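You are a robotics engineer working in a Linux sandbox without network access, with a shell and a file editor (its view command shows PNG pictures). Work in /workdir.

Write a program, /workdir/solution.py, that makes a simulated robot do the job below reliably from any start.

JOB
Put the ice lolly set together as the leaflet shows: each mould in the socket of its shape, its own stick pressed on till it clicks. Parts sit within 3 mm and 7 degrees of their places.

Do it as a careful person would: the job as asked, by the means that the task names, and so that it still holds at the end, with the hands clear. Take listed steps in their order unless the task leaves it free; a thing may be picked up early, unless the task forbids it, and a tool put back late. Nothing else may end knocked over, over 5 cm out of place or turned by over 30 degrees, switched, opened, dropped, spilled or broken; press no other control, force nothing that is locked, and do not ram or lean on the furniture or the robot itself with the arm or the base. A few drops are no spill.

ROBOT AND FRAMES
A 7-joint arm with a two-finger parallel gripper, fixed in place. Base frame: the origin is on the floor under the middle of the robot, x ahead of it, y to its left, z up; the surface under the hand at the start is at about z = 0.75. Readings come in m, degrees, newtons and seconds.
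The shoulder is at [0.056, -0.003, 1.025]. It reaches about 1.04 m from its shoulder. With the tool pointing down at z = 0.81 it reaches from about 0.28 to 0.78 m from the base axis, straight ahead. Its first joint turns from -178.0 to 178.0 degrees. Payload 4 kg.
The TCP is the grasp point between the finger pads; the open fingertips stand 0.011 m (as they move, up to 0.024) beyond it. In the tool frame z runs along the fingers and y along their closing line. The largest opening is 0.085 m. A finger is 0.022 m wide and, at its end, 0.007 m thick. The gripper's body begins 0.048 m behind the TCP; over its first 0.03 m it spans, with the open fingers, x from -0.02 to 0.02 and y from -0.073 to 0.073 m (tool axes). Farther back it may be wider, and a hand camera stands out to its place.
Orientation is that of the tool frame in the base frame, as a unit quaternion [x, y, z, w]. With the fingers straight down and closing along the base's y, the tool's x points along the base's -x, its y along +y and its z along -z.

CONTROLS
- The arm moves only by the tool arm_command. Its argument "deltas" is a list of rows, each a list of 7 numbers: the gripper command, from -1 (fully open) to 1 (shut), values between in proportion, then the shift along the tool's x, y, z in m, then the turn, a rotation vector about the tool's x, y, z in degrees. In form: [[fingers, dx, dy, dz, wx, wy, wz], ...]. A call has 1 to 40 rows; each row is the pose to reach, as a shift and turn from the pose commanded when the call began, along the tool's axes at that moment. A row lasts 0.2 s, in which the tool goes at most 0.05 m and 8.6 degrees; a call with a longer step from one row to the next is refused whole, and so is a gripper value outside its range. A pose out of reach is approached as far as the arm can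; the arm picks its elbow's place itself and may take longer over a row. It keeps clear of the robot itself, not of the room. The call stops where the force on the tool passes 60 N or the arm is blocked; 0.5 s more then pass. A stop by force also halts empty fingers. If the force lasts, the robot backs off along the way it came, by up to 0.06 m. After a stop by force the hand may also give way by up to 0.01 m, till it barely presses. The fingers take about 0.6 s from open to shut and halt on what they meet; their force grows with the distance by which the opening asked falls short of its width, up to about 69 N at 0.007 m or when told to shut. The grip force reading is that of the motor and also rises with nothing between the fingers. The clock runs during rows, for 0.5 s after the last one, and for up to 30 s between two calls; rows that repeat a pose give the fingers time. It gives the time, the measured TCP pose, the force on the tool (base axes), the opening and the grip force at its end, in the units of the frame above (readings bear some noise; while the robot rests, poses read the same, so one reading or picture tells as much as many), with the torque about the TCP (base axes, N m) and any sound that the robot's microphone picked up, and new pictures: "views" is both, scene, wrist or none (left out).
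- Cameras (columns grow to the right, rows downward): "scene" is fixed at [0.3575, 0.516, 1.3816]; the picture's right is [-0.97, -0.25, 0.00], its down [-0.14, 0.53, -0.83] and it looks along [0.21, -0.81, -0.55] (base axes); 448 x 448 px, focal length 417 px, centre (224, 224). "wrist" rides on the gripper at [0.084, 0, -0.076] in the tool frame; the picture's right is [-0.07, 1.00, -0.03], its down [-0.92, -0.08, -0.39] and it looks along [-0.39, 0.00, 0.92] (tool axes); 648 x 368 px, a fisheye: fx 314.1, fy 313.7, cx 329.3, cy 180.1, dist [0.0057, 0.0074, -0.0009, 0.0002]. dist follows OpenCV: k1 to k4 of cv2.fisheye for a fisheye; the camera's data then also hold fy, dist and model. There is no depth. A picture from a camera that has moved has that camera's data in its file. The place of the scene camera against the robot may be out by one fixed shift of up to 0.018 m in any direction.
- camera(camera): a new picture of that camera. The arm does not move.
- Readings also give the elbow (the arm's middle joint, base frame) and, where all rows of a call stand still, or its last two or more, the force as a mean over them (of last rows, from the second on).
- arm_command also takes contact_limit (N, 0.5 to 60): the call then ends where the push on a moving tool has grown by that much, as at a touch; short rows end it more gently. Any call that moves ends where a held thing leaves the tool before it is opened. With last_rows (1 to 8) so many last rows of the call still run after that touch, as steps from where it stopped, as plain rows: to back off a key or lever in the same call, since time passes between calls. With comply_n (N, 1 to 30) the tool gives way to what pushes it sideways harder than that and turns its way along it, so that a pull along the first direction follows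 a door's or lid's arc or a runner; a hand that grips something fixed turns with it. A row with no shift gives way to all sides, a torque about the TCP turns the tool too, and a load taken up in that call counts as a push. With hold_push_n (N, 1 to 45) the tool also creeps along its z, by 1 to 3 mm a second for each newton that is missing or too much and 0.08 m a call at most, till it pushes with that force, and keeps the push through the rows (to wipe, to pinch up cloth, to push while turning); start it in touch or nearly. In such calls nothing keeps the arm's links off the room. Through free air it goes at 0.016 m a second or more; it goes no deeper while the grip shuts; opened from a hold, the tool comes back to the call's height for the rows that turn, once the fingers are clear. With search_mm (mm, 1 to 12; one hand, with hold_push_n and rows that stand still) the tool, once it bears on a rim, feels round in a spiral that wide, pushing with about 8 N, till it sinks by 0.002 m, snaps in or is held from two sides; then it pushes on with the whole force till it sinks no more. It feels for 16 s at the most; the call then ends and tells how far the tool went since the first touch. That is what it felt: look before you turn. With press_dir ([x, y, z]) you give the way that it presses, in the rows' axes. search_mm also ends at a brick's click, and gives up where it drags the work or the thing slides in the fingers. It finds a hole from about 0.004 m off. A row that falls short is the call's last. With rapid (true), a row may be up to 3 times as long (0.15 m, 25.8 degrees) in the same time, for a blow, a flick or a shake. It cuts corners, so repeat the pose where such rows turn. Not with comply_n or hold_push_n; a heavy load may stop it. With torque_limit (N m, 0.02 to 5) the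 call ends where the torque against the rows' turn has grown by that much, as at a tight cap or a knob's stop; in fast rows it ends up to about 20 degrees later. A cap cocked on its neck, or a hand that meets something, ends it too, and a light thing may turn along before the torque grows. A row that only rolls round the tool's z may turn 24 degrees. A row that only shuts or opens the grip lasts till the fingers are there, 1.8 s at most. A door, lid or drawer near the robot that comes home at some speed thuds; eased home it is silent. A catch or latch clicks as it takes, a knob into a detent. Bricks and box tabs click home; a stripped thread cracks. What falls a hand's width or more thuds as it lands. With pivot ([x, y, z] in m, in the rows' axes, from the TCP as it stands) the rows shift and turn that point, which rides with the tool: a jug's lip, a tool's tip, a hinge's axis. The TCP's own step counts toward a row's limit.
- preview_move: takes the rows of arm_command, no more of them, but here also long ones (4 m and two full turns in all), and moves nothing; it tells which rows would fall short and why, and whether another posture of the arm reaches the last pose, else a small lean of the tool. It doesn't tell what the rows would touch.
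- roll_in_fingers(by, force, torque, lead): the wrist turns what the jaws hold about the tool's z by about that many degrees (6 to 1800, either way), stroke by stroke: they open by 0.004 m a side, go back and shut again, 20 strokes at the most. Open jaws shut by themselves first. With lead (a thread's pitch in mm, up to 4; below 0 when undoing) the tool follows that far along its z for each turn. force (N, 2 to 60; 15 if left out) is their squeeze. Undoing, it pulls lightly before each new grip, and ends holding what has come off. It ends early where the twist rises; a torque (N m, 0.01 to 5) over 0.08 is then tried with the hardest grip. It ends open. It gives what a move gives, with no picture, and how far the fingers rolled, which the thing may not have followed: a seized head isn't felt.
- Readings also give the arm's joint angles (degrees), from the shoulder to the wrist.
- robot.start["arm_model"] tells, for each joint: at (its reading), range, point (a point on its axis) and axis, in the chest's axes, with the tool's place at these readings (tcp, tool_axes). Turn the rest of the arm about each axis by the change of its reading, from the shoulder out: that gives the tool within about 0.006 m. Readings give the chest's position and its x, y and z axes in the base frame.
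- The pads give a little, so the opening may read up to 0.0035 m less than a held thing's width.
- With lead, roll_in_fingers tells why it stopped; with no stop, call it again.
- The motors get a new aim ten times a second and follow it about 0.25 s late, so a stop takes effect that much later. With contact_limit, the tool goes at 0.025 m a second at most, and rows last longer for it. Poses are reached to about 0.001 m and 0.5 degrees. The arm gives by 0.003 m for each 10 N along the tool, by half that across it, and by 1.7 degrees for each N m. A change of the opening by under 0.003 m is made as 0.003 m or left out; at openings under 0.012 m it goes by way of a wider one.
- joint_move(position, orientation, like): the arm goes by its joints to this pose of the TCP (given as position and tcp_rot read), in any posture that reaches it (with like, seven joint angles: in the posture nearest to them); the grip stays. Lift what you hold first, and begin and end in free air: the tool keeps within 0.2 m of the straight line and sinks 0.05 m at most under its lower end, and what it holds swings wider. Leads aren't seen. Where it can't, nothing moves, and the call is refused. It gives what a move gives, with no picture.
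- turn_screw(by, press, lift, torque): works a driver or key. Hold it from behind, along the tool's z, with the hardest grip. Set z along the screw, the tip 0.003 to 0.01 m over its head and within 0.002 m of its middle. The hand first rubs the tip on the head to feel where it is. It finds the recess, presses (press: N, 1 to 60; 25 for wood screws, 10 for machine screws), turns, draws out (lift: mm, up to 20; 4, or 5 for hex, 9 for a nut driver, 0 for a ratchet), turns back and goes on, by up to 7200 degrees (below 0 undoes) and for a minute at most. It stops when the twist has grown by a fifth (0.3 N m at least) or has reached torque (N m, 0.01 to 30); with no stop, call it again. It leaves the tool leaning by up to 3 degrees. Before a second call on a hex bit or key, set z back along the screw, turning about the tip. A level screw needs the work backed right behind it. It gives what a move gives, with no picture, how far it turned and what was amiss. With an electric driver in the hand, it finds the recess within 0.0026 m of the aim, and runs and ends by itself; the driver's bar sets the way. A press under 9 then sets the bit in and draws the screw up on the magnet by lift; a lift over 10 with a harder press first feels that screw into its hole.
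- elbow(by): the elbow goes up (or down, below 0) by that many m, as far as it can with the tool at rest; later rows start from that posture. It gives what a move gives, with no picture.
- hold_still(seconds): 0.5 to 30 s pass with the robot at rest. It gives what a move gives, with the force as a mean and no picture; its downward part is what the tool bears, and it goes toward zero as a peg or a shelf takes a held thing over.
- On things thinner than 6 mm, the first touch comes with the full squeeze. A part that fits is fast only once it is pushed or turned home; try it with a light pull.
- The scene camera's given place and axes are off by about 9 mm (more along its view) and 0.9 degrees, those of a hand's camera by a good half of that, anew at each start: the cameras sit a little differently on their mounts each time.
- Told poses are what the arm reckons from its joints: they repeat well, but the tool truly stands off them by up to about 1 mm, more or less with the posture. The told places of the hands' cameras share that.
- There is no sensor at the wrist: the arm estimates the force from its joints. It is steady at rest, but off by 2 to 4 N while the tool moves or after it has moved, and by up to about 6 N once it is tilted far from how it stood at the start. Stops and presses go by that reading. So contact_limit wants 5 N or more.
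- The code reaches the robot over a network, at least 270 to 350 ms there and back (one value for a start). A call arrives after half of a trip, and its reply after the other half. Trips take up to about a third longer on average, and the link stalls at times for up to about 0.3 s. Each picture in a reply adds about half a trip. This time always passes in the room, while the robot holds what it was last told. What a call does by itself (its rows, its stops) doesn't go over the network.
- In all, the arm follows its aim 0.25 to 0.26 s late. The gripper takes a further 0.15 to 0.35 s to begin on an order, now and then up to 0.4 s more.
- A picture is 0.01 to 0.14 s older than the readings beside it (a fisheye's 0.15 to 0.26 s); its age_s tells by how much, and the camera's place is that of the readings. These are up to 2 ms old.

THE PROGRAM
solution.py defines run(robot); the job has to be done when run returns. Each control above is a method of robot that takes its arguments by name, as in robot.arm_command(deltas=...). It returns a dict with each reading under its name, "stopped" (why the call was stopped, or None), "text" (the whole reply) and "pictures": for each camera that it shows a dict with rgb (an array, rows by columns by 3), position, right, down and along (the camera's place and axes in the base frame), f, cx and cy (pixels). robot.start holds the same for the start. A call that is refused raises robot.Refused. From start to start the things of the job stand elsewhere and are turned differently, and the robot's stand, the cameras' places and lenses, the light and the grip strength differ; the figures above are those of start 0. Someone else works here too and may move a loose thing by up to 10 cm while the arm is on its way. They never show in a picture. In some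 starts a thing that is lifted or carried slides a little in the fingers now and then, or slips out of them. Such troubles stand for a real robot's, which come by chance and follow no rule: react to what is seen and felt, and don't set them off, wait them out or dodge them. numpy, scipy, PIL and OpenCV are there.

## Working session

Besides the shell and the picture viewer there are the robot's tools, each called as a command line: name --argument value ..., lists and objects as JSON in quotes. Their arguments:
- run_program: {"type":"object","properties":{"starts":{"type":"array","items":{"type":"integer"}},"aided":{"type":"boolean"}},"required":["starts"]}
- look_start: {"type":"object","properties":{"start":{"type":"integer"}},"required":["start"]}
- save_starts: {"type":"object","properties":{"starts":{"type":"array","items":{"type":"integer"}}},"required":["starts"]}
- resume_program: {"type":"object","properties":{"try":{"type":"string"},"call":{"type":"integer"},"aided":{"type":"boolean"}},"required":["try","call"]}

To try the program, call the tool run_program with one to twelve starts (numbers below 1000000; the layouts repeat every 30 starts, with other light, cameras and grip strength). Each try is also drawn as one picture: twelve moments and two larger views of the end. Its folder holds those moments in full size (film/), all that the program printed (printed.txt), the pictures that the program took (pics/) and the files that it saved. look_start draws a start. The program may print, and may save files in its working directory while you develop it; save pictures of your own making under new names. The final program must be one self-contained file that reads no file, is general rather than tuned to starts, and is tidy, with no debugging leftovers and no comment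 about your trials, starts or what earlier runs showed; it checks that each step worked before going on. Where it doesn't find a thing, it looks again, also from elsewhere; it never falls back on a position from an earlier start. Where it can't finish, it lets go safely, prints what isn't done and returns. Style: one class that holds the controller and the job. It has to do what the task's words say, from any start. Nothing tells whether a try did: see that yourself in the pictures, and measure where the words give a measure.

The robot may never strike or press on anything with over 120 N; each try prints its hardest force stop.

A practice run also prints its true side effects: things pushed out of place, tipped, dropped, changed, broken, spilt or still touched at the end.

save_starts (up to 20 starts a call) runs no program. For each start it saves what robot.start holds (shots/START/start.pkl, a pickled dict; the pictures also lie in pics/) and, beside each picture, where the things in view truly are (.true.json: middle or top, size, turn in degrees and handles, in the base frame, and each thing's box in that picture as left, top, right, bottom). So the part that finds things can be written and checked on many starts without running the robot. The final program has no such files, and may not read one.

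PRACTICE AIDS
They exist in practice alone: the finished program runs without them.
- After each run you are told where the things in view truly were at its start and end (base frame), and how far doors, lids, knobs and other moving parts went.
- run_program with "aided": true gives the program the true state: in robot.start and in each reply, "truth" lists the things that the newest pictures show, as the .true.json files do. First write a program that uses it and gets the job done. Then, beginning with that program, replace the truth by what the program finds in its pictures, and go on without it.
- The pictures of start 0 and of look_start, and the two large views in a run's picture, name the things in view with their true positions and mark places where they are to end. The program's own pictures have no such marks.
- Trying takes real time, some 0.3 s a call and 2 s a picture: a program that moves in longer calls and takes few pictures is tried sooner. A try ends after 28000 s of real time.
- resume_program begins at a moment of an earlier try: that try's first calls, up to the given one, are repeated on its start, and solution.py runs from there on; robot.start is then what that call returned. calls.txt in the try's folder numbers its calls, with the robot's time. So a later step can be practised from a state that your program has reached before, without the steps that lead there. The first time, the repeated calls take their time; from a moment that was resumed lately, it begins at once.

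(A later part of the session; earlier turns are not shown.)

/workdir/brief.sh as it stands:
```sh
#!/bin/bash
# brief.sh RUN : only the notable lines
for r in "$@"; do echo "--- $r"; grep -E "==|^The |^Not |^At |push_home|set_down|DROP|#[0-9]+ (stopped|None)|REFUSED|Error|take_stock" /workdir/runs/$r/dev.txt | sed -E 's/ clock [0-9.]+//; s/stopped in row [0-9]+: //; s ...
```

```bash
cd /workdir && cat src/c_plan.py src/d_ctrl.py src/e_look.py
```

```text
# ---------------------------------------------------------------- grips and room for the hand

def grips(part):
    """Ways to take a part: the tool's pose in the part's frame, the width there and a cost.

    A standing part is taken by its top; a fallen one also in ways that only serve to move it.
    """
    form, top = SHAPES[part.shape], GRIP_DEPTH[part.kind]
    smooth = part.kind == "stick" or part.shape == "round"
    depths = (top, 35, 70) if has_fallen(part) and part.kind == "mould" else (top,)
    tilts = range(-150, 151, 10) if has_fallen(part) else range(-50, 51, 5)
    for depth, angle in product(depths, range(0, 360, 15 if smooth else 90 if form.faces == 4 else 30)):
        outline = circle(KNOB_RADIUS, 0) if part.kind == "stick" else ring(part.shape, (top - depth) / 21, 0)
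        if not smooth:  # the pads bear on the faces' ends, not on the rounding between them
            outline = outline.reshape(form.faces, -1, 3)[:, [0, -1]].reshape(-1, 3)
        points = carry(spin(-angle), outline * part.scale)
        sides = [points[abs(points[:, 1] - end) < 0.2].mean(0) for end in (points[:, 1].min(), points[:, 1].max())]
        pinch = spin(angle) @ frame(np.mean(sides, 0) * (not smooth) - UP * depth)
        on_corners = not smooth and form.faces != 4 and angle % 60 == 30
        for tilt, short in product(tilts, (0, 5, 10)):
            lean = max(tilt / 15, -tilt / 24)  # dearer where the camera would see the part end on
            yield SimpleNamespace(pose=pinch @ frame(turn=(0, 180 + tilt, 0)) @ frame(-UP * (PAD_MIDDLE + short)),
                                  width=np.ptp(points[:, 1]), by_top=depth == top and -60 <= tilt <= 70,
                                  cost=min(lean ** 2, 2 * lean, 8) + short / 2 + 6 * on_corners)


def surface_of(part):
    """Points all over a part, as an obstacle."""
    points = []
    for solid in solids_of(part, part.pose):
        upper, lower = np.split(solid, 2)
        points.append(np.linspace(upper[::3], lower[::3], 2 + int(norm(upper[0] - lower[0]) / 10)).reshape(-1, 3))
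    return np.vstack(points)


def thinned(points, cell):
    return points[np.unique(np.round(points / cell), axis=0, return_index=True)[1]]


def gaps(tool, boxes, points):
    """How far each of the boxes, which ride with the tool, is from the nearest of the points."""
    local = carry(inv(tool), points)
    local = local[norm(local, axis=1) < 280, None]
    return np.maximum(boxes[:, 0] - local, local - boxes[:, 1]).max(2).min(0, initial=100)


def bottoms(tool, boxes):
    """The height of each box's lowest corner."""
    return tool[2, 3] + (boxes * tool[2, :3]).min(1).sum(1)


def over(value, easy, hard):
    """A cost that begins at the easy value and is 1 at the hard one."""
    return np.sum(np.maximum((value - easy) / (hard - easy), 0) ** 2)


# ---------------------------------------------------------------- the controller and the job

class LollyJob:
    """Drives the robot through the job. A step that did not work raises a RuntimeError."""

    def __init__(self, robot):
        self.robot, self.state = robot, robot.start
        model = robot.start["arm_model"]
        axes = np.array([*model["point"], model["tcp"]]) * 1000
        self.shoulder = np.array(robot.start["chest position"]) * 1000 + [*axes[0, :2], axes[1, 2]]
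        self.links = norm(np.diff(axes[1::2], axis=0), axis=1)
        self.stretch = self.links[0] + self.links[1] - 15
        self.aim = self.tool()  # the commanded pose, from which rows count
        self.opening = OPEN
        self.mount = np.eye(4)  # the hand camera's true pose in its told one
        self.table = 750
        self.stand = None
        self.parts = {}
        self.clutter = np.empty((0, 3))
        self.tubes = []
        self.spots = []
        self.surveys = 0
        self.held = None
        self.clicked = set()
        self.done = set()

    # ------------------------------------------------------------ the arm's build

    def tool(self):
        return frame(np.array(self.state["position"]) * 1000,
                     Rotation.from_quat(self.state["tcp_rot"]).as_rotvec(degrees=True))

    def limbs(self, point, pointing):
        """Upper arm and forearm as vectors, with the elbow up."""
        upper, fore, hand = self.links
        wrist = point - hand * pointing - self.shoulder
        ahead = unit(wrist)
        along = min((upper ** 2 - fore ** 2 + wrist @ wrist) / (2 * norm(wrist)), upper - 0.1)
        elbow = ahead * along + unit(UP - ahead * ahead[2]) * np.sqrt(upper ** 2 - along ** 2)
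        return elbow, wrist - elbow

    def tool_pose(self, point, pointing, roll):
        """The pose with the given angle of the last joint, drawn in and leant as far as the joints demand."""
        for _ in range(60):
            wrist = sum(self.limbs(point, pointing))
            within = point - unit(wrist * LEVEL) * max(norm(wrist) - self.stretch, 0) * norm(wrist) / norm(wrist[:2])
            upper, fore = self.limbs(within, pointing)
            under = unit(np.cross(np.cross(upper, fore), fore))
            if 14 < angle_between(fore, pointing) < 113 and pointing @ under > 0 and angle_between(upper, fore) < 141:
                break
            pointing = unit(pointing + 0.025 * unit(unit(fore) + 2 * under))
        x = unit(fore - pointing * (fore @ pointing))
        pose = frame(within)
        pose[:3, :3] = np.c_[x, np.cross(pointing, x), pointing]
        return pose @ spin(-roll)

    def joints(self, pose):
        """The joint angles for a tool pose, with the elbow up; the fifth without its sign."""
        upper, fore = self.limbs(pose[:3, 3], pose[:3, 2])
        outward = unit((upper + fore) * LEVEL)
        turn, lean, roll = np.degrees(np.arctan2([outward[1], upper @ outward, fore @ pose[:3, 1]],
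                                                 [outward[0], upper[2], fore @ pose[:3, 0]]))
        twist = angle_between(np.cross(upper, fore), np.cross(fore, pose[:3, 2]))
        return np.array([turn, lean, 0, angle_between(upper, fore), twist, angle_between(fore, pose[:3, 2]), roll])

    def strain(self, pose):
        """How awkward a pose is for the arm; infinite where it can't be had."""
        reach = norm(sum(self.limbs(pose[:3, 3], pose[:3, 2])))
        *_, elbow, twist, wrist, roll = self.joints(pose)
        value = np.array([reach, elbow, twist, wrist, -wrist, abs(roll)])
        easy, hard = np.array([[self.stretch - 45, 125, 45, 95, -35, 70], [self.stretch, 141, 90, 113, -14, 150]])
        return 4 * over(value, easy, hard) if (value < hard).all() else np.inf

    def station(self, azimuth, radius, lean, roll=0):
        """A pose high above everything, with the fingers leaning away from the robot."""
        outward = spin(azimuth)[:3, 0]
        pointing = unit(outward * np.tan(np.radians(lean)) - UP)
        return self.tool_pose(self.shoulder + outward * radius + UP * 165, pointing, roll)

    # ------------------------------------------------------------ moving

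    def follow(self, poses, batch=20, **options):
        """Sends the tool through the poses; tells whether it did so without a stop."""
        for first in range(0, len(poses), batch):
            steps = inv(self.aim) @ np.array(poses[first:first + batch])
            rows = [[1 - 2 * self.opening / OPEN, *step[:3, 3] / 1000, *turn_of(step)] for step in steps]
            self.state = self.robot.arm_command(deltas=np.round(rows, 6).tolist(), **options)
            # A stop resets the commanded pose; in free air it is drawn gently to the measured one.
            lag = inv(self.aim @ steps[-1]) @ self.tool()
            share = 1 if self.state["stopped"] else 0.15 * (self.push() < 5)
            self.aim = rigid(self.aim @ steps[-1] @ frame(lag[:3, 3] * share, turn_of(lag) * share))
            if self.held:
                self.check_hold()
            if self.state["stopped"]:
                return False
            if norm(lag[:3, 3]) + norm(turn_of(lag)) > 8 + norm(self.state["ft_force"]) / 2:
                self.aim = self.tool()
                raise RuntimeError("the arm fell short")
        return True

    def check_hold(self):
        part = self.held
        part.pose = self.tool() @ part.in_hand
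        if part.kind == "stick" and "snap" in str(self.state.get("heard")):
            self.clicked.add(part.shape)
        if self.state["gripper_width"] * 1000 < self.opening + 1.2:
            self.held = None
            raise RuntimeError("it is not between the fingers")

    def path(self, start, goal):
        """Poses a row apart; the last joint goes evenly, and so never through its limit."""
        rolls = [self.joints(start)[6], self.joints(goal)[6]]
        rolls = [roll + 360 * round((self.state["joint angles"][6] - roll) / 360) * (abs(roll) > 158) for roll in rolls]
        count = 1 + int(max(norm((goal - start)[:3, 3]) / 38,
                            np.hypot(angle_between(start[:3, 2], goal[:3, 2]), rolls[1] - rolls[0]) / 7))
        poses = [start]
        for point, pointing, roll in zip(*(np.linspace(*ends, count + 1)[1:] for ends in
                                           ((start[:3, 3], goal[:3, 3]), (start[:3, 2], goal[:3, 2]), rolls))):
            step = inv(poses[-1]) @ self.tool_pose(point, unit(pointing), roll)
            rows = 1 + int(max(norm(step[:3, 3]) / 45, norm(turn_of(step)) / 8))
            poses += [poses[-1] @ frame(step[:3, 3] * share, turn_of(step) * share)
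                      for share in np.linspace(0, 1, rows + 1)[1:]]
        return poses[1:]

    def move(self, *goals):
        """Through free air, coming to rest at each goal."""
        poses = [self.aim]
        for goal in goals:
            poses += self.path(poses[-1], goal)
            poses += poses[-1:] * 2
        if not self.follow(poses[1:]):
            raise RuntimeError("the arm was stopped on its way")

    def travel(self, goal):
        """Up, across over everything in the way, and down to the goal."""
        ends = self.aim, goal
        boxes, obstacles = self.boxes(), self.obstacles(self.held)
        hanging = max(pose[2, 3] - bottoms(pose, boxes).min() for pose in self.path(*ends))
        lowest = self.table + TALLEST * self.stand.scale + 12 + hanging
        for height in lowest + np.arange(0, 200, 20):
            raised = [frame(UP * max(height - end[2, 3], 0)) @ end for end in ends]
            if min(gaps(pose, boxes, obstacles).min() for pose in self.path(*raised)) > 25:
                break
        self.move(*raised, goal)

    def shift(self, way, step=20, **options):
        """Straight along the way in rows of the given length; tells whether nothing stopped it."""
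        shares = np.linspace(0, 1, int(norm(way) / step) + 2)[1:]
        return self.follow([frame(way * share) @ self.aim for share in (*shares, 1)], 40, **options)

    def set_fingers(self, opening):
        self.opening = float(np.clip(opening, 0, OPEN))
        self.follow([self.aim] * 4)

    def push(self):
        return self.state["ft_force"][2]

    def rise(self):
        """Up above everything."""
        offset = self.aim[:3, 3] - self.shoulder
        self.move(frame(UP * max(125 - offset[2], 0)) @ self.aim,
                  self.station(np.degrees(np.arctan2(offset[1], offset[0])), 600, 27))
        self.straighten(12)

    def straighten(self, slack):
        """Brings the elbow back on top if it has wandered; only for high in the air."""
        angles = self.joints(self.aim)
        if abs(angles - self.state["joint angles"])[:3].max() > slack:
            with suppress(self.robot.Refused):
                self.state = self.robot.joint_move(position=self.state["position"], orientation=self.state["tcp_rot"],
                                                   like=angles.tolist())
                self.aim = self.tool()

    def boxes(self):
        """The hand with what it holds."""
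        if not self.held:
            return hand_boxes(self.opening)
        load = [(solid.min(0), solid.max(0)) for solid in solids_of(self.held, self.held.in_hand)]
        return np.concatenate([hand_boxes(self.opening), load])

    def obstacles(self, but):
        length, width, _ = np.array(STAND_SIZE) * self.stand.scale / 2
        top = list(product(np.linspace(-length, length, 20), np.linspace(-width, width, 13), [0]))
        return np.vstack([self.clutter, carry(self.stand.pose, top),
                          *(surface_of(part) for part in self.parts.values() if part is not but)])

    # ------------------------------------------------------------ looking

    def resting(self, but=None):
        return [part for part in self.parts.values() if part is not self.held and part is not but]

    def look(self):
        """A picture at rest. What the hand holds is measured in it, and then masked out."""
        self.follow([self.aim], views="wrist")
        view = make_view(self.state["pictures"]["wrist"], self.tool(), self.state["gripper_width"] * 1000, self.mount)
        if self.held:
            if self.measure(self.held, [view]):
                self.held.in_hand = inv(view.tool) @ self.held.pose
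            view.free = uncovered(view, [self.held])
        return view

    def measure(self, part, views):
        """Brings the part's pose up to date; tells whether it was found about where it was."""
        others = self.resting(part)
        pose, spread, reach, good, fair = part.pose, [2, 2, 2, 2, 2, 4], 8, 0.85, 0.6
        if part is self.held and part.firm:  # it is only expected to slide up or down
            spread, reach, good, fair = [0.15, 0.15, 4, 0.15, 0.15, 0.7], 14, 0.45, 0.45
        elif part is not self.held and part.kind == "mould" and tilt_of(pose) < 4:  # it stands on its flat bottom
            pose, spread = frame(pose[:3, 3], turn_of(pose) * UP), [2, 2, 2, 0.05, 0.05, 4]
        pose, fit = fit_part(part, pose, views, spread, (reach, 8, 5, 3, 2, 2), others)
        if fit < good:
            far_pose, far_fit = fit_part(part, part.pose, views, [8] * 6, (28, 22, 16, 12, 8, 5, 3, 2, 2), others)
            if far_fit > max(fit + 0.15, 0.6):
                pose, fit = far_pose, far_fit
        if fit > fair:
            part.pose = pose
        return fit > fair

    def measure_stand(self, guess, views):
        """Brings the stand up to date by its sockets or what is in them; gives the shapes that fit."""
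        reaches, found = (10, 6, 3, 2, 2), {}
        seated = {key: SimpleNamespace(**vars(self.parts[key]) | {"pose": seat_of(self.parts[key], guess)})
                  for key in self.done}
        for shape, form in SHAPES.items():
            top = seated.get(("stick", shape)) or seated.get(("mould", shape))
            others = [part for part in seated.values() if part is not top]
            if top:
                pose, fit = fit_part(top, top.pose, views, [6, 6, 0.01, 0.01, 0.01, 2], reaches, others)
            else:
                stand, _, fit = fit_stand(guess, views, [shape], [6, 6] + [0] * 11, reaches, others)
                pose = stand.pose @ frame(np.array([*form.socket, 0]) * guess.scale)
            if fit > 0.55:
                found[shape] = complex(*form.socket) * guess.scale, complex(*pose[:2, 3]), fit ** 4
        if len(found) < 2:
            return set()
        model, seen, weight = map(np.array, zip(*found.values()))
        for _ in range(4):
            model_middle, seen_middle = np.average([model, seen], 1, weight)
            turn = np.exp(1j * np.angle((weight * (seen - seen_middle)) @ (model - model_middle).conj()))
            origin = seen_middle - turn * model_middle
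            miss = abs(origin + turn * model - seen)
            weight = weight / (1 + (miss / 2) ** 2)
        if (miss < 2.5).sum() < 2:
            return set()
        self.stand.pose = frame((origin.real, origin.imag, guess.pose[2, 3]), UP * np.angle(turn, deg=True))
        for key in self.done:
            self.parts[key].pose = seat_of(self.parts[key], self.stand)
        return {shape for shape, off in zip(found, miss) if off < 2.5}

    def survey(self):
        """Pictures of the whole table, from other places each time."""
        swing, roll = ((0, 0), (9, 25), (-9, -25))[self.surveys % 3]
        self.surveys += 1
        self.rise()
        views = []
        for radius, lean, azimuths in ((460, 5, np.linspace(-60, 46, 7)), (590, 27, np.linspace(42, -54, 7))):
            for index, azimuth in enumerate(azimuths, self.surveys):
                self.move(self.station(azimuth + swing, radius - 25 * (-1) ** index, lean, roll))
                self.straighten(40)
                views.append(self.look())
        return views[::-1]

    def stand_guesses(self, views, z, filled=()):
        return sorted(filter(None, (spot_stand(view, z, filled) for view in views)), key=lambda guess: guess.miss)

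    def calibrate(self, views):
        """Finds the stand and, on its sockets, the set's size and how the camera sits on the hand."""
        for stand in self.stand_guesses(views, self.table + STAND_SIZE[2]):
            far = views_of(views, stand.pose[:3, 3], 80, 6) or views
            stand, mount, fit = fit_stand(stand, far, SHAPES, [20, 20, 20, 0, 0, 5, 0.1, 0, 0, 0, 1, 1, 1], (10, 8, 5, 3))
            if fit > 0.8:
                break
        else:
            raise RuntimeError("the stand is not in sight")
        middle = stand.pose[:3, 3]
        outward = unit((middle - self.shoulder) * LEVEL)
        near = []
        for roll, lean, aside, height in ((-120, 0.35, 0, 310), (120, 0.35, 0, 310),
                                          (80, 0.2, -0.1, 150), (0, 0.35, 0, 150), (-80, 0.2, 0.1, 150)):
            pointing = outward * lean + np.cross(UP, outward) * aside - UP
            self.move(self.tool_pose(middle - pointing * height, unit(pointing), roll) @ frame((0.45 * height - 50, 0, 0)))
            near.append(self.look())
        for view in far + near:
            set_mount(view, mount)
        stand, change, fit = fit_stand(stand, far + near, SHAPES, [20, 20, 20, 0, 0, 5, 0.1, 6, 6, 12, 1, 1, 1],
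                                       (16, 10, 6, 3, 2, 2))
        if fit < 0.9:
            raise RuntimeError("the pictures of the stand don't agree")
        self.stand, self.mount = stand, mount @ change
        self.table = stand.pose[2, 3] - STAND_SIZE[2] * stand.scale
        for view in views:
            set_mount(view, self.mount)

    def find_stand(self, views):
        """Finds the stand again, and notes the sockets that have lost their moulds."""
        filled = [thing.point for thing in coloured_things(views, self.table, [])]
        for guess in [self.stand, *self.stand_guesses(views, self.stand.pose[2, 3], filled)]:
            guess.scale = self.stand.scale
            near = views_of(views, guess.pose[:3, 3], 80, 4) or views
            seen = self.measure_stand(guess, near)
            if len(seen) >= 3:
                break
        else:
            raise RuntimeError("the stand is not in sight")
        for shape in SHAPES.keys() - seen:
            if fit_stand(self.stand, near, [shape], [1, 1] + [0] * 11, (3, 2))[2] > 0.8:
                self.done -= {("mould", shape), ("stick", shape)}

    def find_parts(self, views):
        """Finds the loose parts, and notes those that have come to rest in their seats."""
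        self.parts = {key: part for key, part in self.parts.items() if key in self.done or part is self.held}
        for upright in (True, False):
            for thing in coloured_things(views, self.table, self.resting()):
                wanted = [key for key in ORDER if key not in self.parts]
                part = recognise(thing, wanted, self.stand, views, self.resting(), upright)
                if not part:
                    continue
                self.parts[part.kind, part.shape] = part
                if is_home(part, self.stand) and (part.kind == "mould" or part.shape in self.clicked):
                    self.done.add((part.kind, part.shape))
                elif upright and part.kind == "stick":
                    self.tubes.append(circle(14, self.table + TUBE_HEIGHT * part.scale) + middle_of(part) * LEVEL)

    def take_stock(self):
        """Finds anew the stand, the loose parts and what else stands about."""
        views = self.survey()
        if self.stand:
            self.find_stand(views)
        else:
            self.calibrate(views)
        self.find_parts(views)
        cloud = tall_things(views, self.table)
        for part in self.resting():
            cloud = cloud[cKDTree(surface_of(part)).query(cloud)[0] > 25]
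        tops = thinned(np.vstack([cloud, *self.tubes]), 8)
        columns = np.vstack([tops - UP * drop for drop in range(0, 300, 15)])
        self.clutter = thinned(columns[columns[:, 2] > self.table], 8)
        things = cKDTree(self.obstacles(self.held)[:, :2])
        self.spots = [spot for spot in bare_spots(views, self.stand.pose[:3, 3] * LEVEL + UP * self.table)
                      if things.query(spot[:2])[0] > 55 and 330 < norm((spot - self.shoulder) * LEVEL) < 650]
```

```bash
cd /workdir && cat src/f_job.py; cat dev_hooks.py; cat build.sh odd.sh
```

```text
    # ------------------------------------------------------------ planning

    def crowding(self, tool, opening, obstacles, ground):
        """A cost for how near the hand comes to other things, and to the ground under the part."""
        boxes = hand_boxes(opening)
        room, lowest = gaps(tool, boxes, obstacles), bottoms(tool, boxes)
        fingers = min(room[:6].min(), lowest[:6].min() - ground)
        body = min(room[6:].min(), lowest[6:].min() - self.table - BOARD_HEIGHT)
        return 12 * (over(fingers, 6, 1) + over(body, 25, 5))

    def reaching(self, tool):
        return self.strain(tool) + self.strain(frame(UP * 110) @ tool) / 2

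    def effort(self, tool, opening, obstacles):
        cost = self.reaching(tool)
        return cost + self.crowding(tool, opening, obstacles, self.table) if cost < np.inf else cost

    def choose_place(self, places, later_costs=repeat(0)):
        """The best for the hand of the poses that the held part may be put in, with its cost."""
        part = self.held
        obstacles = thinned(self.obstacles(part), 4)
        options = [(place, later + self.effort(place @ inv(part.in_hand), part.grip.width + 9, obstacles))
                   for place, later in zip(places, later_costs)]
        return min(options, key=lambda option: option[1], default=(None, np.inf))

    def seats(self, part):
        return turned([seat_of(part, self.stand)], SHAPES[part.shape].folds)

    def standing_places(self, part):
        """Where a part can wait upright: a mould on a bare spot, a stick loose in its mould."""
        if part.kind == "mould":
            return turned([frame(spot + UP * LENGTH["mould"] * part.scale) for spot in self.spots], 18)
        return turned([frame(UP * 5) @ seat_of(part, self.stand)], 36) if ("mould", part.shape) in self.done else []

    def lying_places(self, part):
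        """Where a part can wait lying, and what it costs to take it by its top from there."""
        lying = frame(turn=(87 if part.kind == "mould" else 72, 0, 0)) @ frame(UP * MIDDLE[part.kind])
        lying[2, 3] -= np.vstack(solids_of(part, lying))[:, 2].min()
        by_top = spin(-90) @ frame(-UP * 10, (0, 135, 0)) @ frame(-UP * 25)
        obstacles = thinned(self.obstacles(part), 4)
        places = [place @ lying for place in turned(map(frame, self.spots), 12)]
        costs = [min(self.effort(place @ by_top, 55, obstacles), 40) for place in places]
        return turned(places, SHAPES[part.shape].faces), np.repeat(costs, SHAPES[part.shape].faces)

    def choose_grip(self, part):
        """The grip that suits best both where the part is and where it has to go."""
        around, others = thinned(self.obstacles(None), 4), thinned(self.obstacles(part), 4)
        ground = surface_of(part)[:, 2].min()
        options = [grip for grip in grips(part) if (part.pose @ grip.pose)[2, 2] < -0.3]
        costs = [grip.cost + self.reaching(part.pose @ grip.pose) + 2 * REGRIP_COST * (not grip.by_top)
                 for grip in options]
        best, least = None, 170
        for index in np.argsort(costs):
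            grip, cost = options[index], costs[index]
            for back in (0, 60):
                if cost < least:
                    tool = part.pose @ grip.pose @ frame(-UP * back)
                    cost += 2 * self.crowding(tool, grip.width + 15, around, ground)
            if cost < least and grip.by_top:
                seating = min(self.effort(seat @ grip.pose, grip.width + 9, others) for seat in self.seats(part))
                cost += min(seating, REGRIP_COST) if has_fallen(part) else seating
            if cost < least:
                best, least = grip, cost
        if not best:
            raise RuntimeError("the hand can't get at it")
        return best

    # ------------------------------------------------------------ the job

    def pick(self, part):
        for _ in range(3):
            grip, expected = self.choose_grip(part), part.pose
            self.opening = grip.width + 15
            self.travel(part.pose @ grip.pose @ frame(-UP * 95))
            views = [self.look()]
            if not self.measure(part, views):
                raise RuntimeError("it is no longer where it was")
            change = inv(expected) @ part.pose
            if norm(change[:3, 3]) + norm(turn_of(change)) < 18:
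                break
        self.move(part.pose @ grip.pose @ frame(-UP * 42))
        if not self.measure(part, [self.look(), *views]):
            raise RuntimeError("it is no longer where it was")
        self.move(part.pose @ grip.pose @ frame(-UP * 34))
        if not self.shift((part.pose @ grip.pose - self.aim)[:3, 3], 4, contact_limit=8):
            raise RuntimeError("the fingers met something")
        self.set_fingers(grip.width - SQUEEZE[part.kind])
        part.origin, part.in_hand = part.pose, inv(self.tool()) @ part.pose
        part.grip, part.bare, part.firm = grip, np.inf, tilt_of(part.pose) < 4
        self.held = part
        self.check_hold()
        self.shift((part.pose[:3, 2] if tilt_of(part.pose) < 45 else UP) * 58, 12)

    def held_over(self, part, turn, height):
        """The tool's pose that has the held part so far above its seat."""
        return frame(UP * height) @ seat_of(part, self.stand) @ turn @ inv(part.in_hand)

    def line_up(self, part):
        """Brings the held part over its seat, with an eye on both; tells whether the stand is there."""
        seat, cost = self.choose_place(self.seats(part))
        if cost > 100:
            raise RuntimeError("the hand can't get at its seat")
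        turn, obstacles = inv(seat_of(part, self.stand)) @ seat, self.obstacles(part)
        beside = [self.held_over(part, turn, 120) @ frame((0, side, 0)) for side in (-70, 70)]
        self.travel(min(beside, key=lambda pose: self.strain(pose) + over(gaps(pose, self.boxes(), obstacles), 60, 30)))
        views = [self.look()]
        if not self.measure_stand(self.stand, views):
            return False
        self.move(self.held_over(part, turn, 120), self.held_over(part, turn, 80))
        seen = self.measure_stand(self.stand, [self.look(), *views])
        if part.shape not in seen and len(seen) < 3:
            return False
        self.move(self.held_over(part, turn, 62))
        return True

    def push_home(self, part):
        """Lowers the part by feel, and presses a stick on till it clicks; tells whether it went home."""
        seat = seat_of(part, self.stand)[:3, 3]
        ahead = unit(self.aim[:3, 0] * LEVEL)  # along the camera's view, where it judges least well

        def way_to(goal):
            return goal - (self.aim @ part.in_hand)[:3, 3]

        self.shift(way_to(seat + UP * (ENTRY[part.kind] * part.scale + 3)), 5, contact_limit=7)
        for along, aside in ((0, 0), (-1.5, 0), (1.5, 0), (0, 1.5), (0, -1.5), (-3, 0), (3, 0)):
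            spot = seat + ahead * along + np.cross(UP, ahead) * aside
            self.shift(UP * (4 + GIVE * abs(self.push())))
            self.shift(way_to(spot) * LEVEL)
            for force in PRESSES[part.kind]:
                self.shift(way_to(spot - UP * (4 + GIVE * force)), 1.5, contact_limit=force)
                if part.shape in self.clicked if part.kind == "stick" else part.pose[2, 3] < seat[2] + 17:
                    return True
        return False

    def let_go(self):
        """Opens the fingers a little and draws them back, making sure that the part stays behind."""
        part, self.held = self.held, None
        self.shift(UP * np.clip(self.push() / 6, 0.1, 8), 2)
        for opening in (4, 9, 13):
            self.set_fingers(part.grip.width + opening)
            self.shift(-UP * 4, 1.5, contact_limit=7)
            self.set_fingers(part.grip.width + opening + 5)
            back = self.aim[:3, 2] * -20
            self.shift(back, 10)
            view, along = self.look(), self.tool() @ part.in_hand
            stayed, clung = (fit_part(part, pose, [view], [1, 1, 1, 1, 1, 2], (8, 5, 3, 2), [])[1]
                             for pose in (part.pose, along))
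            if stayed >= clung:
                break
            self.shift(-back, 2, contact_limit=7)
        self.shift(self.aim[:3, 2] * -45, 15)

    def set_down(self):
        """Sets the held part down for the time being, upright if the grip allows it."""
        part = self.held
        place, cost = self.choose_place(self.standing_places(part) if part.grip.by_top else [])
        upright = cost < 40
        if not upright:
            place, cost = self.choose_place(*self.lying_places(part))
        if cost > 100:
            place = part.origin
        self.travel(frame(UP * 65) @ place @ inv(part.in_hand))
        self.look()
        self.move(frame(UP * 55) @ place @ inv(part.in_hand))
        if self.shift(-UP * 25, 5, contact_limit=7):
            self.shift(-UP * (40 if upright else 27), 1.2, contact_limit=7)
        part.bare = SEATED_BARE[part.kind] if upright else np.inf
        self.let_go()

    def take(self, part):
        """Picks the part up in a grip that serves to seat it; a fallen one may be set down in between."""
        for _ in range(4):
            fallen = has_fallen(part)
            self.pick(part)
            if not fallen or part.grip.by_top and self.choose_place(self.seats(part))[1] < REGRIP_COST:
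                return
            self.set_down()
        raise RuntimeError("it has not been got by its top")

    def place(self, key):
        if key not in self.parts:
            raise RuntimeError("it is not in sight")
        part = self.parts[key]
        if abs(self.state["joint angles"][2]) > 40:
            self.rise()
        self.take(part)
        for _ in range(3):
            if not self.line_up(part):
                self.take_stock()
                if self.due() != key:
                    raise RuntimeError("an earlier part has left its seat")
            elif self.push_home(part):
                break
            else:
                part.firm = False
                self.shift(UP * 70, 12)
        else:
            raise RuntimeError("it does not go in")
        part.bare = SEATED_BARE[part.kind]
        self.let_go()
        self.done.add(key)
        self.check_seat(part)

    def check_seat(self, part):
        """Makes sure that the part has stayed in its seat; in doubt, everything is looked over."""
        views = [self.look()]
        if part.shape not in self.measure_stand(self.stand, views):
            if part.kind == "mould" and self.measure(part, views) and not is_home(part, self.stand):
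                self.done.remove((part.kind, part.shape))
            self.take_stock()

    def back_off(self):
        """Sets down what the hand holds, and takes the hand out of the way."""
        with suppress(RuntimeError, self.robot.Refused):
            if self.held:
                self.set_down()
        with suppress(RuntimeError, self.robot.Refused):
            if not self.held:
                self.set_fingers(self.state["gripper_width"] * 1000 + 12)
            self.shift(self.aim[:3, 2] * -30, 10)
            self.rise()

    def due(self):
        return next((key for key in ORDER if key not in self.done), None)

    def work(self):
        """Places the parts in their order, and looks everything over after any trouble and at the end."""
        tries, sure = Counter(), False
        while tries[key := self.due()] < ATTEMPTS:
            tries[key] += 1
            try:
                if not (sure and key):
                    self.take_stock()
                if not self.due():
                    break
                if key == self.due():
                    self.place(key)
                sure = True
            except (RuntimeError, ValueError, self.robot.Refused) as trouble:
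                print(f"At the {key[1]} {key[0]}: {trouble}." if key else f"At the last look: {trouble}.")
                self.back_off()
                sure = False
        self.back_off()
        missing = [f"the {shape} {kind}" for kind, shape in ORDER if (kind, shape) not in self.done]
        print("Not in place: " + ", ".join(missing) + "." if missing else "The set is put together.")


def run(robot):
    LollyJob(robot).work()


# ==== DEV ONLY
import sys as _s, pickle as _p, time as _t, traceback as _tb
np.set_printoptions(suppress=True, linewidth=200, precision=1)
class _Rec:
    def __init__(s, r): s.r=r; s.start=r.start; s.Refused=r.Refused; s.log=[]; s.T={}; s.note(r.start)
    def note(s, o): s.T.update({t['name']:t for t in o.get('truth',[])})
    def __getattr__(s, n):
        def f(**k):
            try: o=getattr(s.r,n)(**k)
            except s.Refused as e: s.log.append((n,k,str(e))); print('   REFUSED',n,e); raise
            s.log.append((n,k,{**o,'pictures':{c:{**p,'rgb':cv2.imencode('.png',p['rgb'])[1]} for c,p in (o.get('pictures') or {}).items()}})); s.note(o)
            if o.get('stopped') or o.get('heard'): print('   #%d'%len(s.log),str(o.get('stopped')).split(';')[0].replace('the force on the tool changed by as much as was asked','touch')[:90],o.get('heard'),o['ft_force'],o['gripper_width'])
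            return o
        return f
def _fmt(T): return '%s %s'%(T[:3,3],turn_of(T))
def _hook(R):
    global fit_part, fit_stand
    last={}
    fp,fs=fit_part,fit_stand
    def fit_part(*a): r=fp(*a); last.setdefault('f',[]).append(round(float(r[1]),2)); return r
    def fit_stand(*a): r=fs(*a); last.setdefault('f',[]).append(round(float(r[2]),2)); return r
    def terr(p):
        t=R.T.get(f'{p.shape} lolly {p.kind}')
        return '' if not t else 'err %s tilt %.1f/%d'%(np.r_[(carry(p.pose,[0,0,-LENGTH[p.kind]/2*p.scale])-np.array(t['centre'])*1000)],tilt_of(p.pose),t['tilt'])
    def wrap(n,after):
        g=getattr(LollyJob,n,None)
        if not g: return
        def f(j,*a,**k):
            b=a[0].pose.copy() if a and hasattr(a[0],'pose') else None; last['f']=[]; t=_t.process_time()
            if n=='place' and a[0] in j.parts: p=j.parts[a[0]]; print('==',p.kind,p.shape,'call',len(R.log),'clock',j.state['clock'],'at',p.pose[:3,3],'tilt %.0f'%tilt_of(p.pose))
            try: r=g(j,*a,**k)
            except RuntimeError as e: print('  !!',n,'#%d'%len(R.log),e); raise
            print('  ',n,after(j,a,r,b,_t.process_time()-t)); return r
        setattr(LollyJob,n,f)
    wrap('place',lambda j,a,r,b,t:'ok')
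    wrap('measure',lambda j,a,r,b,t:'#%d %s%s %s d %s %s %s'%(len(R.log),a[0].kind,'*' if a[0] is j.held else '',last['f'],(a[0].pose-b)[:3,3],turn_of(a[0].pose@inv(b)),terr(a[0])))
    wrap('measure_stand',lambda j,a,r,b,t:'#%d %s d %s %.1f %s'%(len(R.log),last['f'],(j.stand.pose-b)[:2,3],turn_of(j.stand.pose@inv(b))[2],'err %s'%(j.stand.pose[:3,3]-np.array(R.T['lolly stand']['centre'])*1000-UP*17*j.stand.scale) if 'lolly stand' in R.T else ''))
    wrap('set_down',lambda j,a,r,b,t:'#%d spots %d q %s'%(len(R.log),len(j.spots),np.round(j.state['joint angles'])))
    wrap('let_go',lambda j,a,r,b,t:last['f'])
    wrap('choose_grip',lambda j,a,r,b,t:'tilt %.0f cost %.1f q %s t%.1f'%(180-tilt_of(r.pose),r.cost,j.joints(b@r.pose).round(),t))
    wrap('pick',lambda j,a,r,b,t:'w %.1f/%.1f F %s q %s'%(j.state['gripper_width']*1000,a[0].grip.width,j.state['gripper_force'],np.round(j.state['joint angles'])))
    wrap('push_home',lambda j,a,r,b,t:'%s off %s F %s q %s'%(r,(a[0].pose-seat_of(a[0],j.stand))[:3,3],j.state['ft_force'],np.round(j.state['joint angles'])))
    wrap('take_stock',lambda j,a,r,b,t:'#%d stand %s k %.3f parts %d %s'%(len(R.log),_fmt(j.stand.pose),j.stand.scale,len(j.parts),' '.join('%s%s:%.2f/%.0f'%(p.shape[0],p.kind[0],p.fit,tilt_of(p.pose)) for k,p in j.parts.items() if k not in j.done)))
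def _drops(R):
    rng=np.random.default_rng(int(R.start['pictures']['wrist']['rgb'].sum()))
    keys={ORDER[i] for i in (*rng.choice(5,DROPS[0],False),*(5+rng.choice(5,DROPS[1],False)))}; g=LollyJob.line_up
    def f(j,p):
        if (p.kind,p.shape) in keys:
            keys.remove((p.kind,p.shape)); up=frame(UP*(j.table+235-p.pose[2,3]))@j.aim; u=rng.uniform(0,1.15)
            way=(seat_of(p,j.stand)-p.pose)[:3,3]*LEVEL; print('DROP at %.2f'%u)
            j.move(up,frame(way*min(u,1)-unit(way)*15*(u<1))@up); j.opening=p.grip.width+8; j.shift(unit(way)*(40 if u<1 else .1),7); j.set_fingers(j.opening)
        return g(j,p)
    LollyJob.line_up=f
_run=run
def run(robot):
    R=_Rec(robot); _hook(R); _drops(R); out=_s.stdout
    if 'REPLAY' not in globals(): _s.stdout=open('dev.txt','w',buffering=1)
    try: _run(R)
    except Exception: _tb.print_exc(file=_s.stdout)
    finally:
        if 'REPLAY' not in globals(): _p.dump((robot.start,R.log),open('log.pkl','wb'))
        if 'REPLAY' not in globals():
            _s.stdout.close(); _s.stdout=out; print(''.join(l for l in open('dev.txt') if l.startswith(('The ','Not ','At ')) or 'Error' in l))
#!/bin/bash
cd /workdir; cat src/[a-f]_*.py > solution.py
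[ "$1" = dev ] && cat dev_hooks.py >> solution.py
[ "$1" = dev ] && echo "DROPS=(${2:-0},${3:-0})" >> solution.py
python3 -m py_compile solution.py && wc -l solution.py
#!/bin/bash
# odd.sh RUN.. : like brief.sh but only the steps that were not plain
for r in "$@"; do ./brief.sh $r | grep -vE "^== [a-z]+ [a-z]+ call [0-9]+ at \[[^]]*\] tilt [012] (#[0-9]+ (touch|None) (None|snap) ){0,2}push_home True[^#]*$" | sed -E 's/stand \[.*\] k/k/; s/ q \[[^]]*\]//g; s/ [a-z]{2}:(1.00|0.9[0-9])\/[012]\b//g' | grep -v '^$'; done
```

```bash
cd /workdir && ./build.sh dev && cat brief.sh && cat ed.py && ls runs | tail -12 && df -h . | tail -1
```

```text
1337 solution.py
#!/bin/bash
# brief.sh RUN : only the notable lines
for r in "$@"; do echo "--- $r"; grep -E "==|^The |^Not |^At |push_home|set_down|DROP|#[0-9]+ (stopped|None)|REFUSED|Error|take_stock" /workdir/runs/$r/dev.txt | sed -E 's/ clock [0-9.]+//; s/stopped in row [0-9]+: //; s/ F \[.*\] q / q /; s/ (None|snap|thud) \[.*/ \1/; s/ +/ /g' | awk '/^==|^The|^Not|^At|take_stock/{printf "\n"} {printf "%s", $0} END{print ""}' | cut -c1-260; done
def edit(p,*pairs):
    s=open(p).read()
    for a,b in pairs:
        if isinstance(a,tuple): i=s.index(a[0]); j=s.index(a[1],i); s=s[:i]+b+s[j:]
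        else:
            assert a in s,a; s=s.replace(a,b)
    open(p,'w').write(s)
019_start17
019_start4
019_start7
019_start8
020_start11
020_start18
020_start19
020_start20
020_start21
020_start22
020_start23
020_start24
/dev/vda        252G  5.0G   77G   7% /
```

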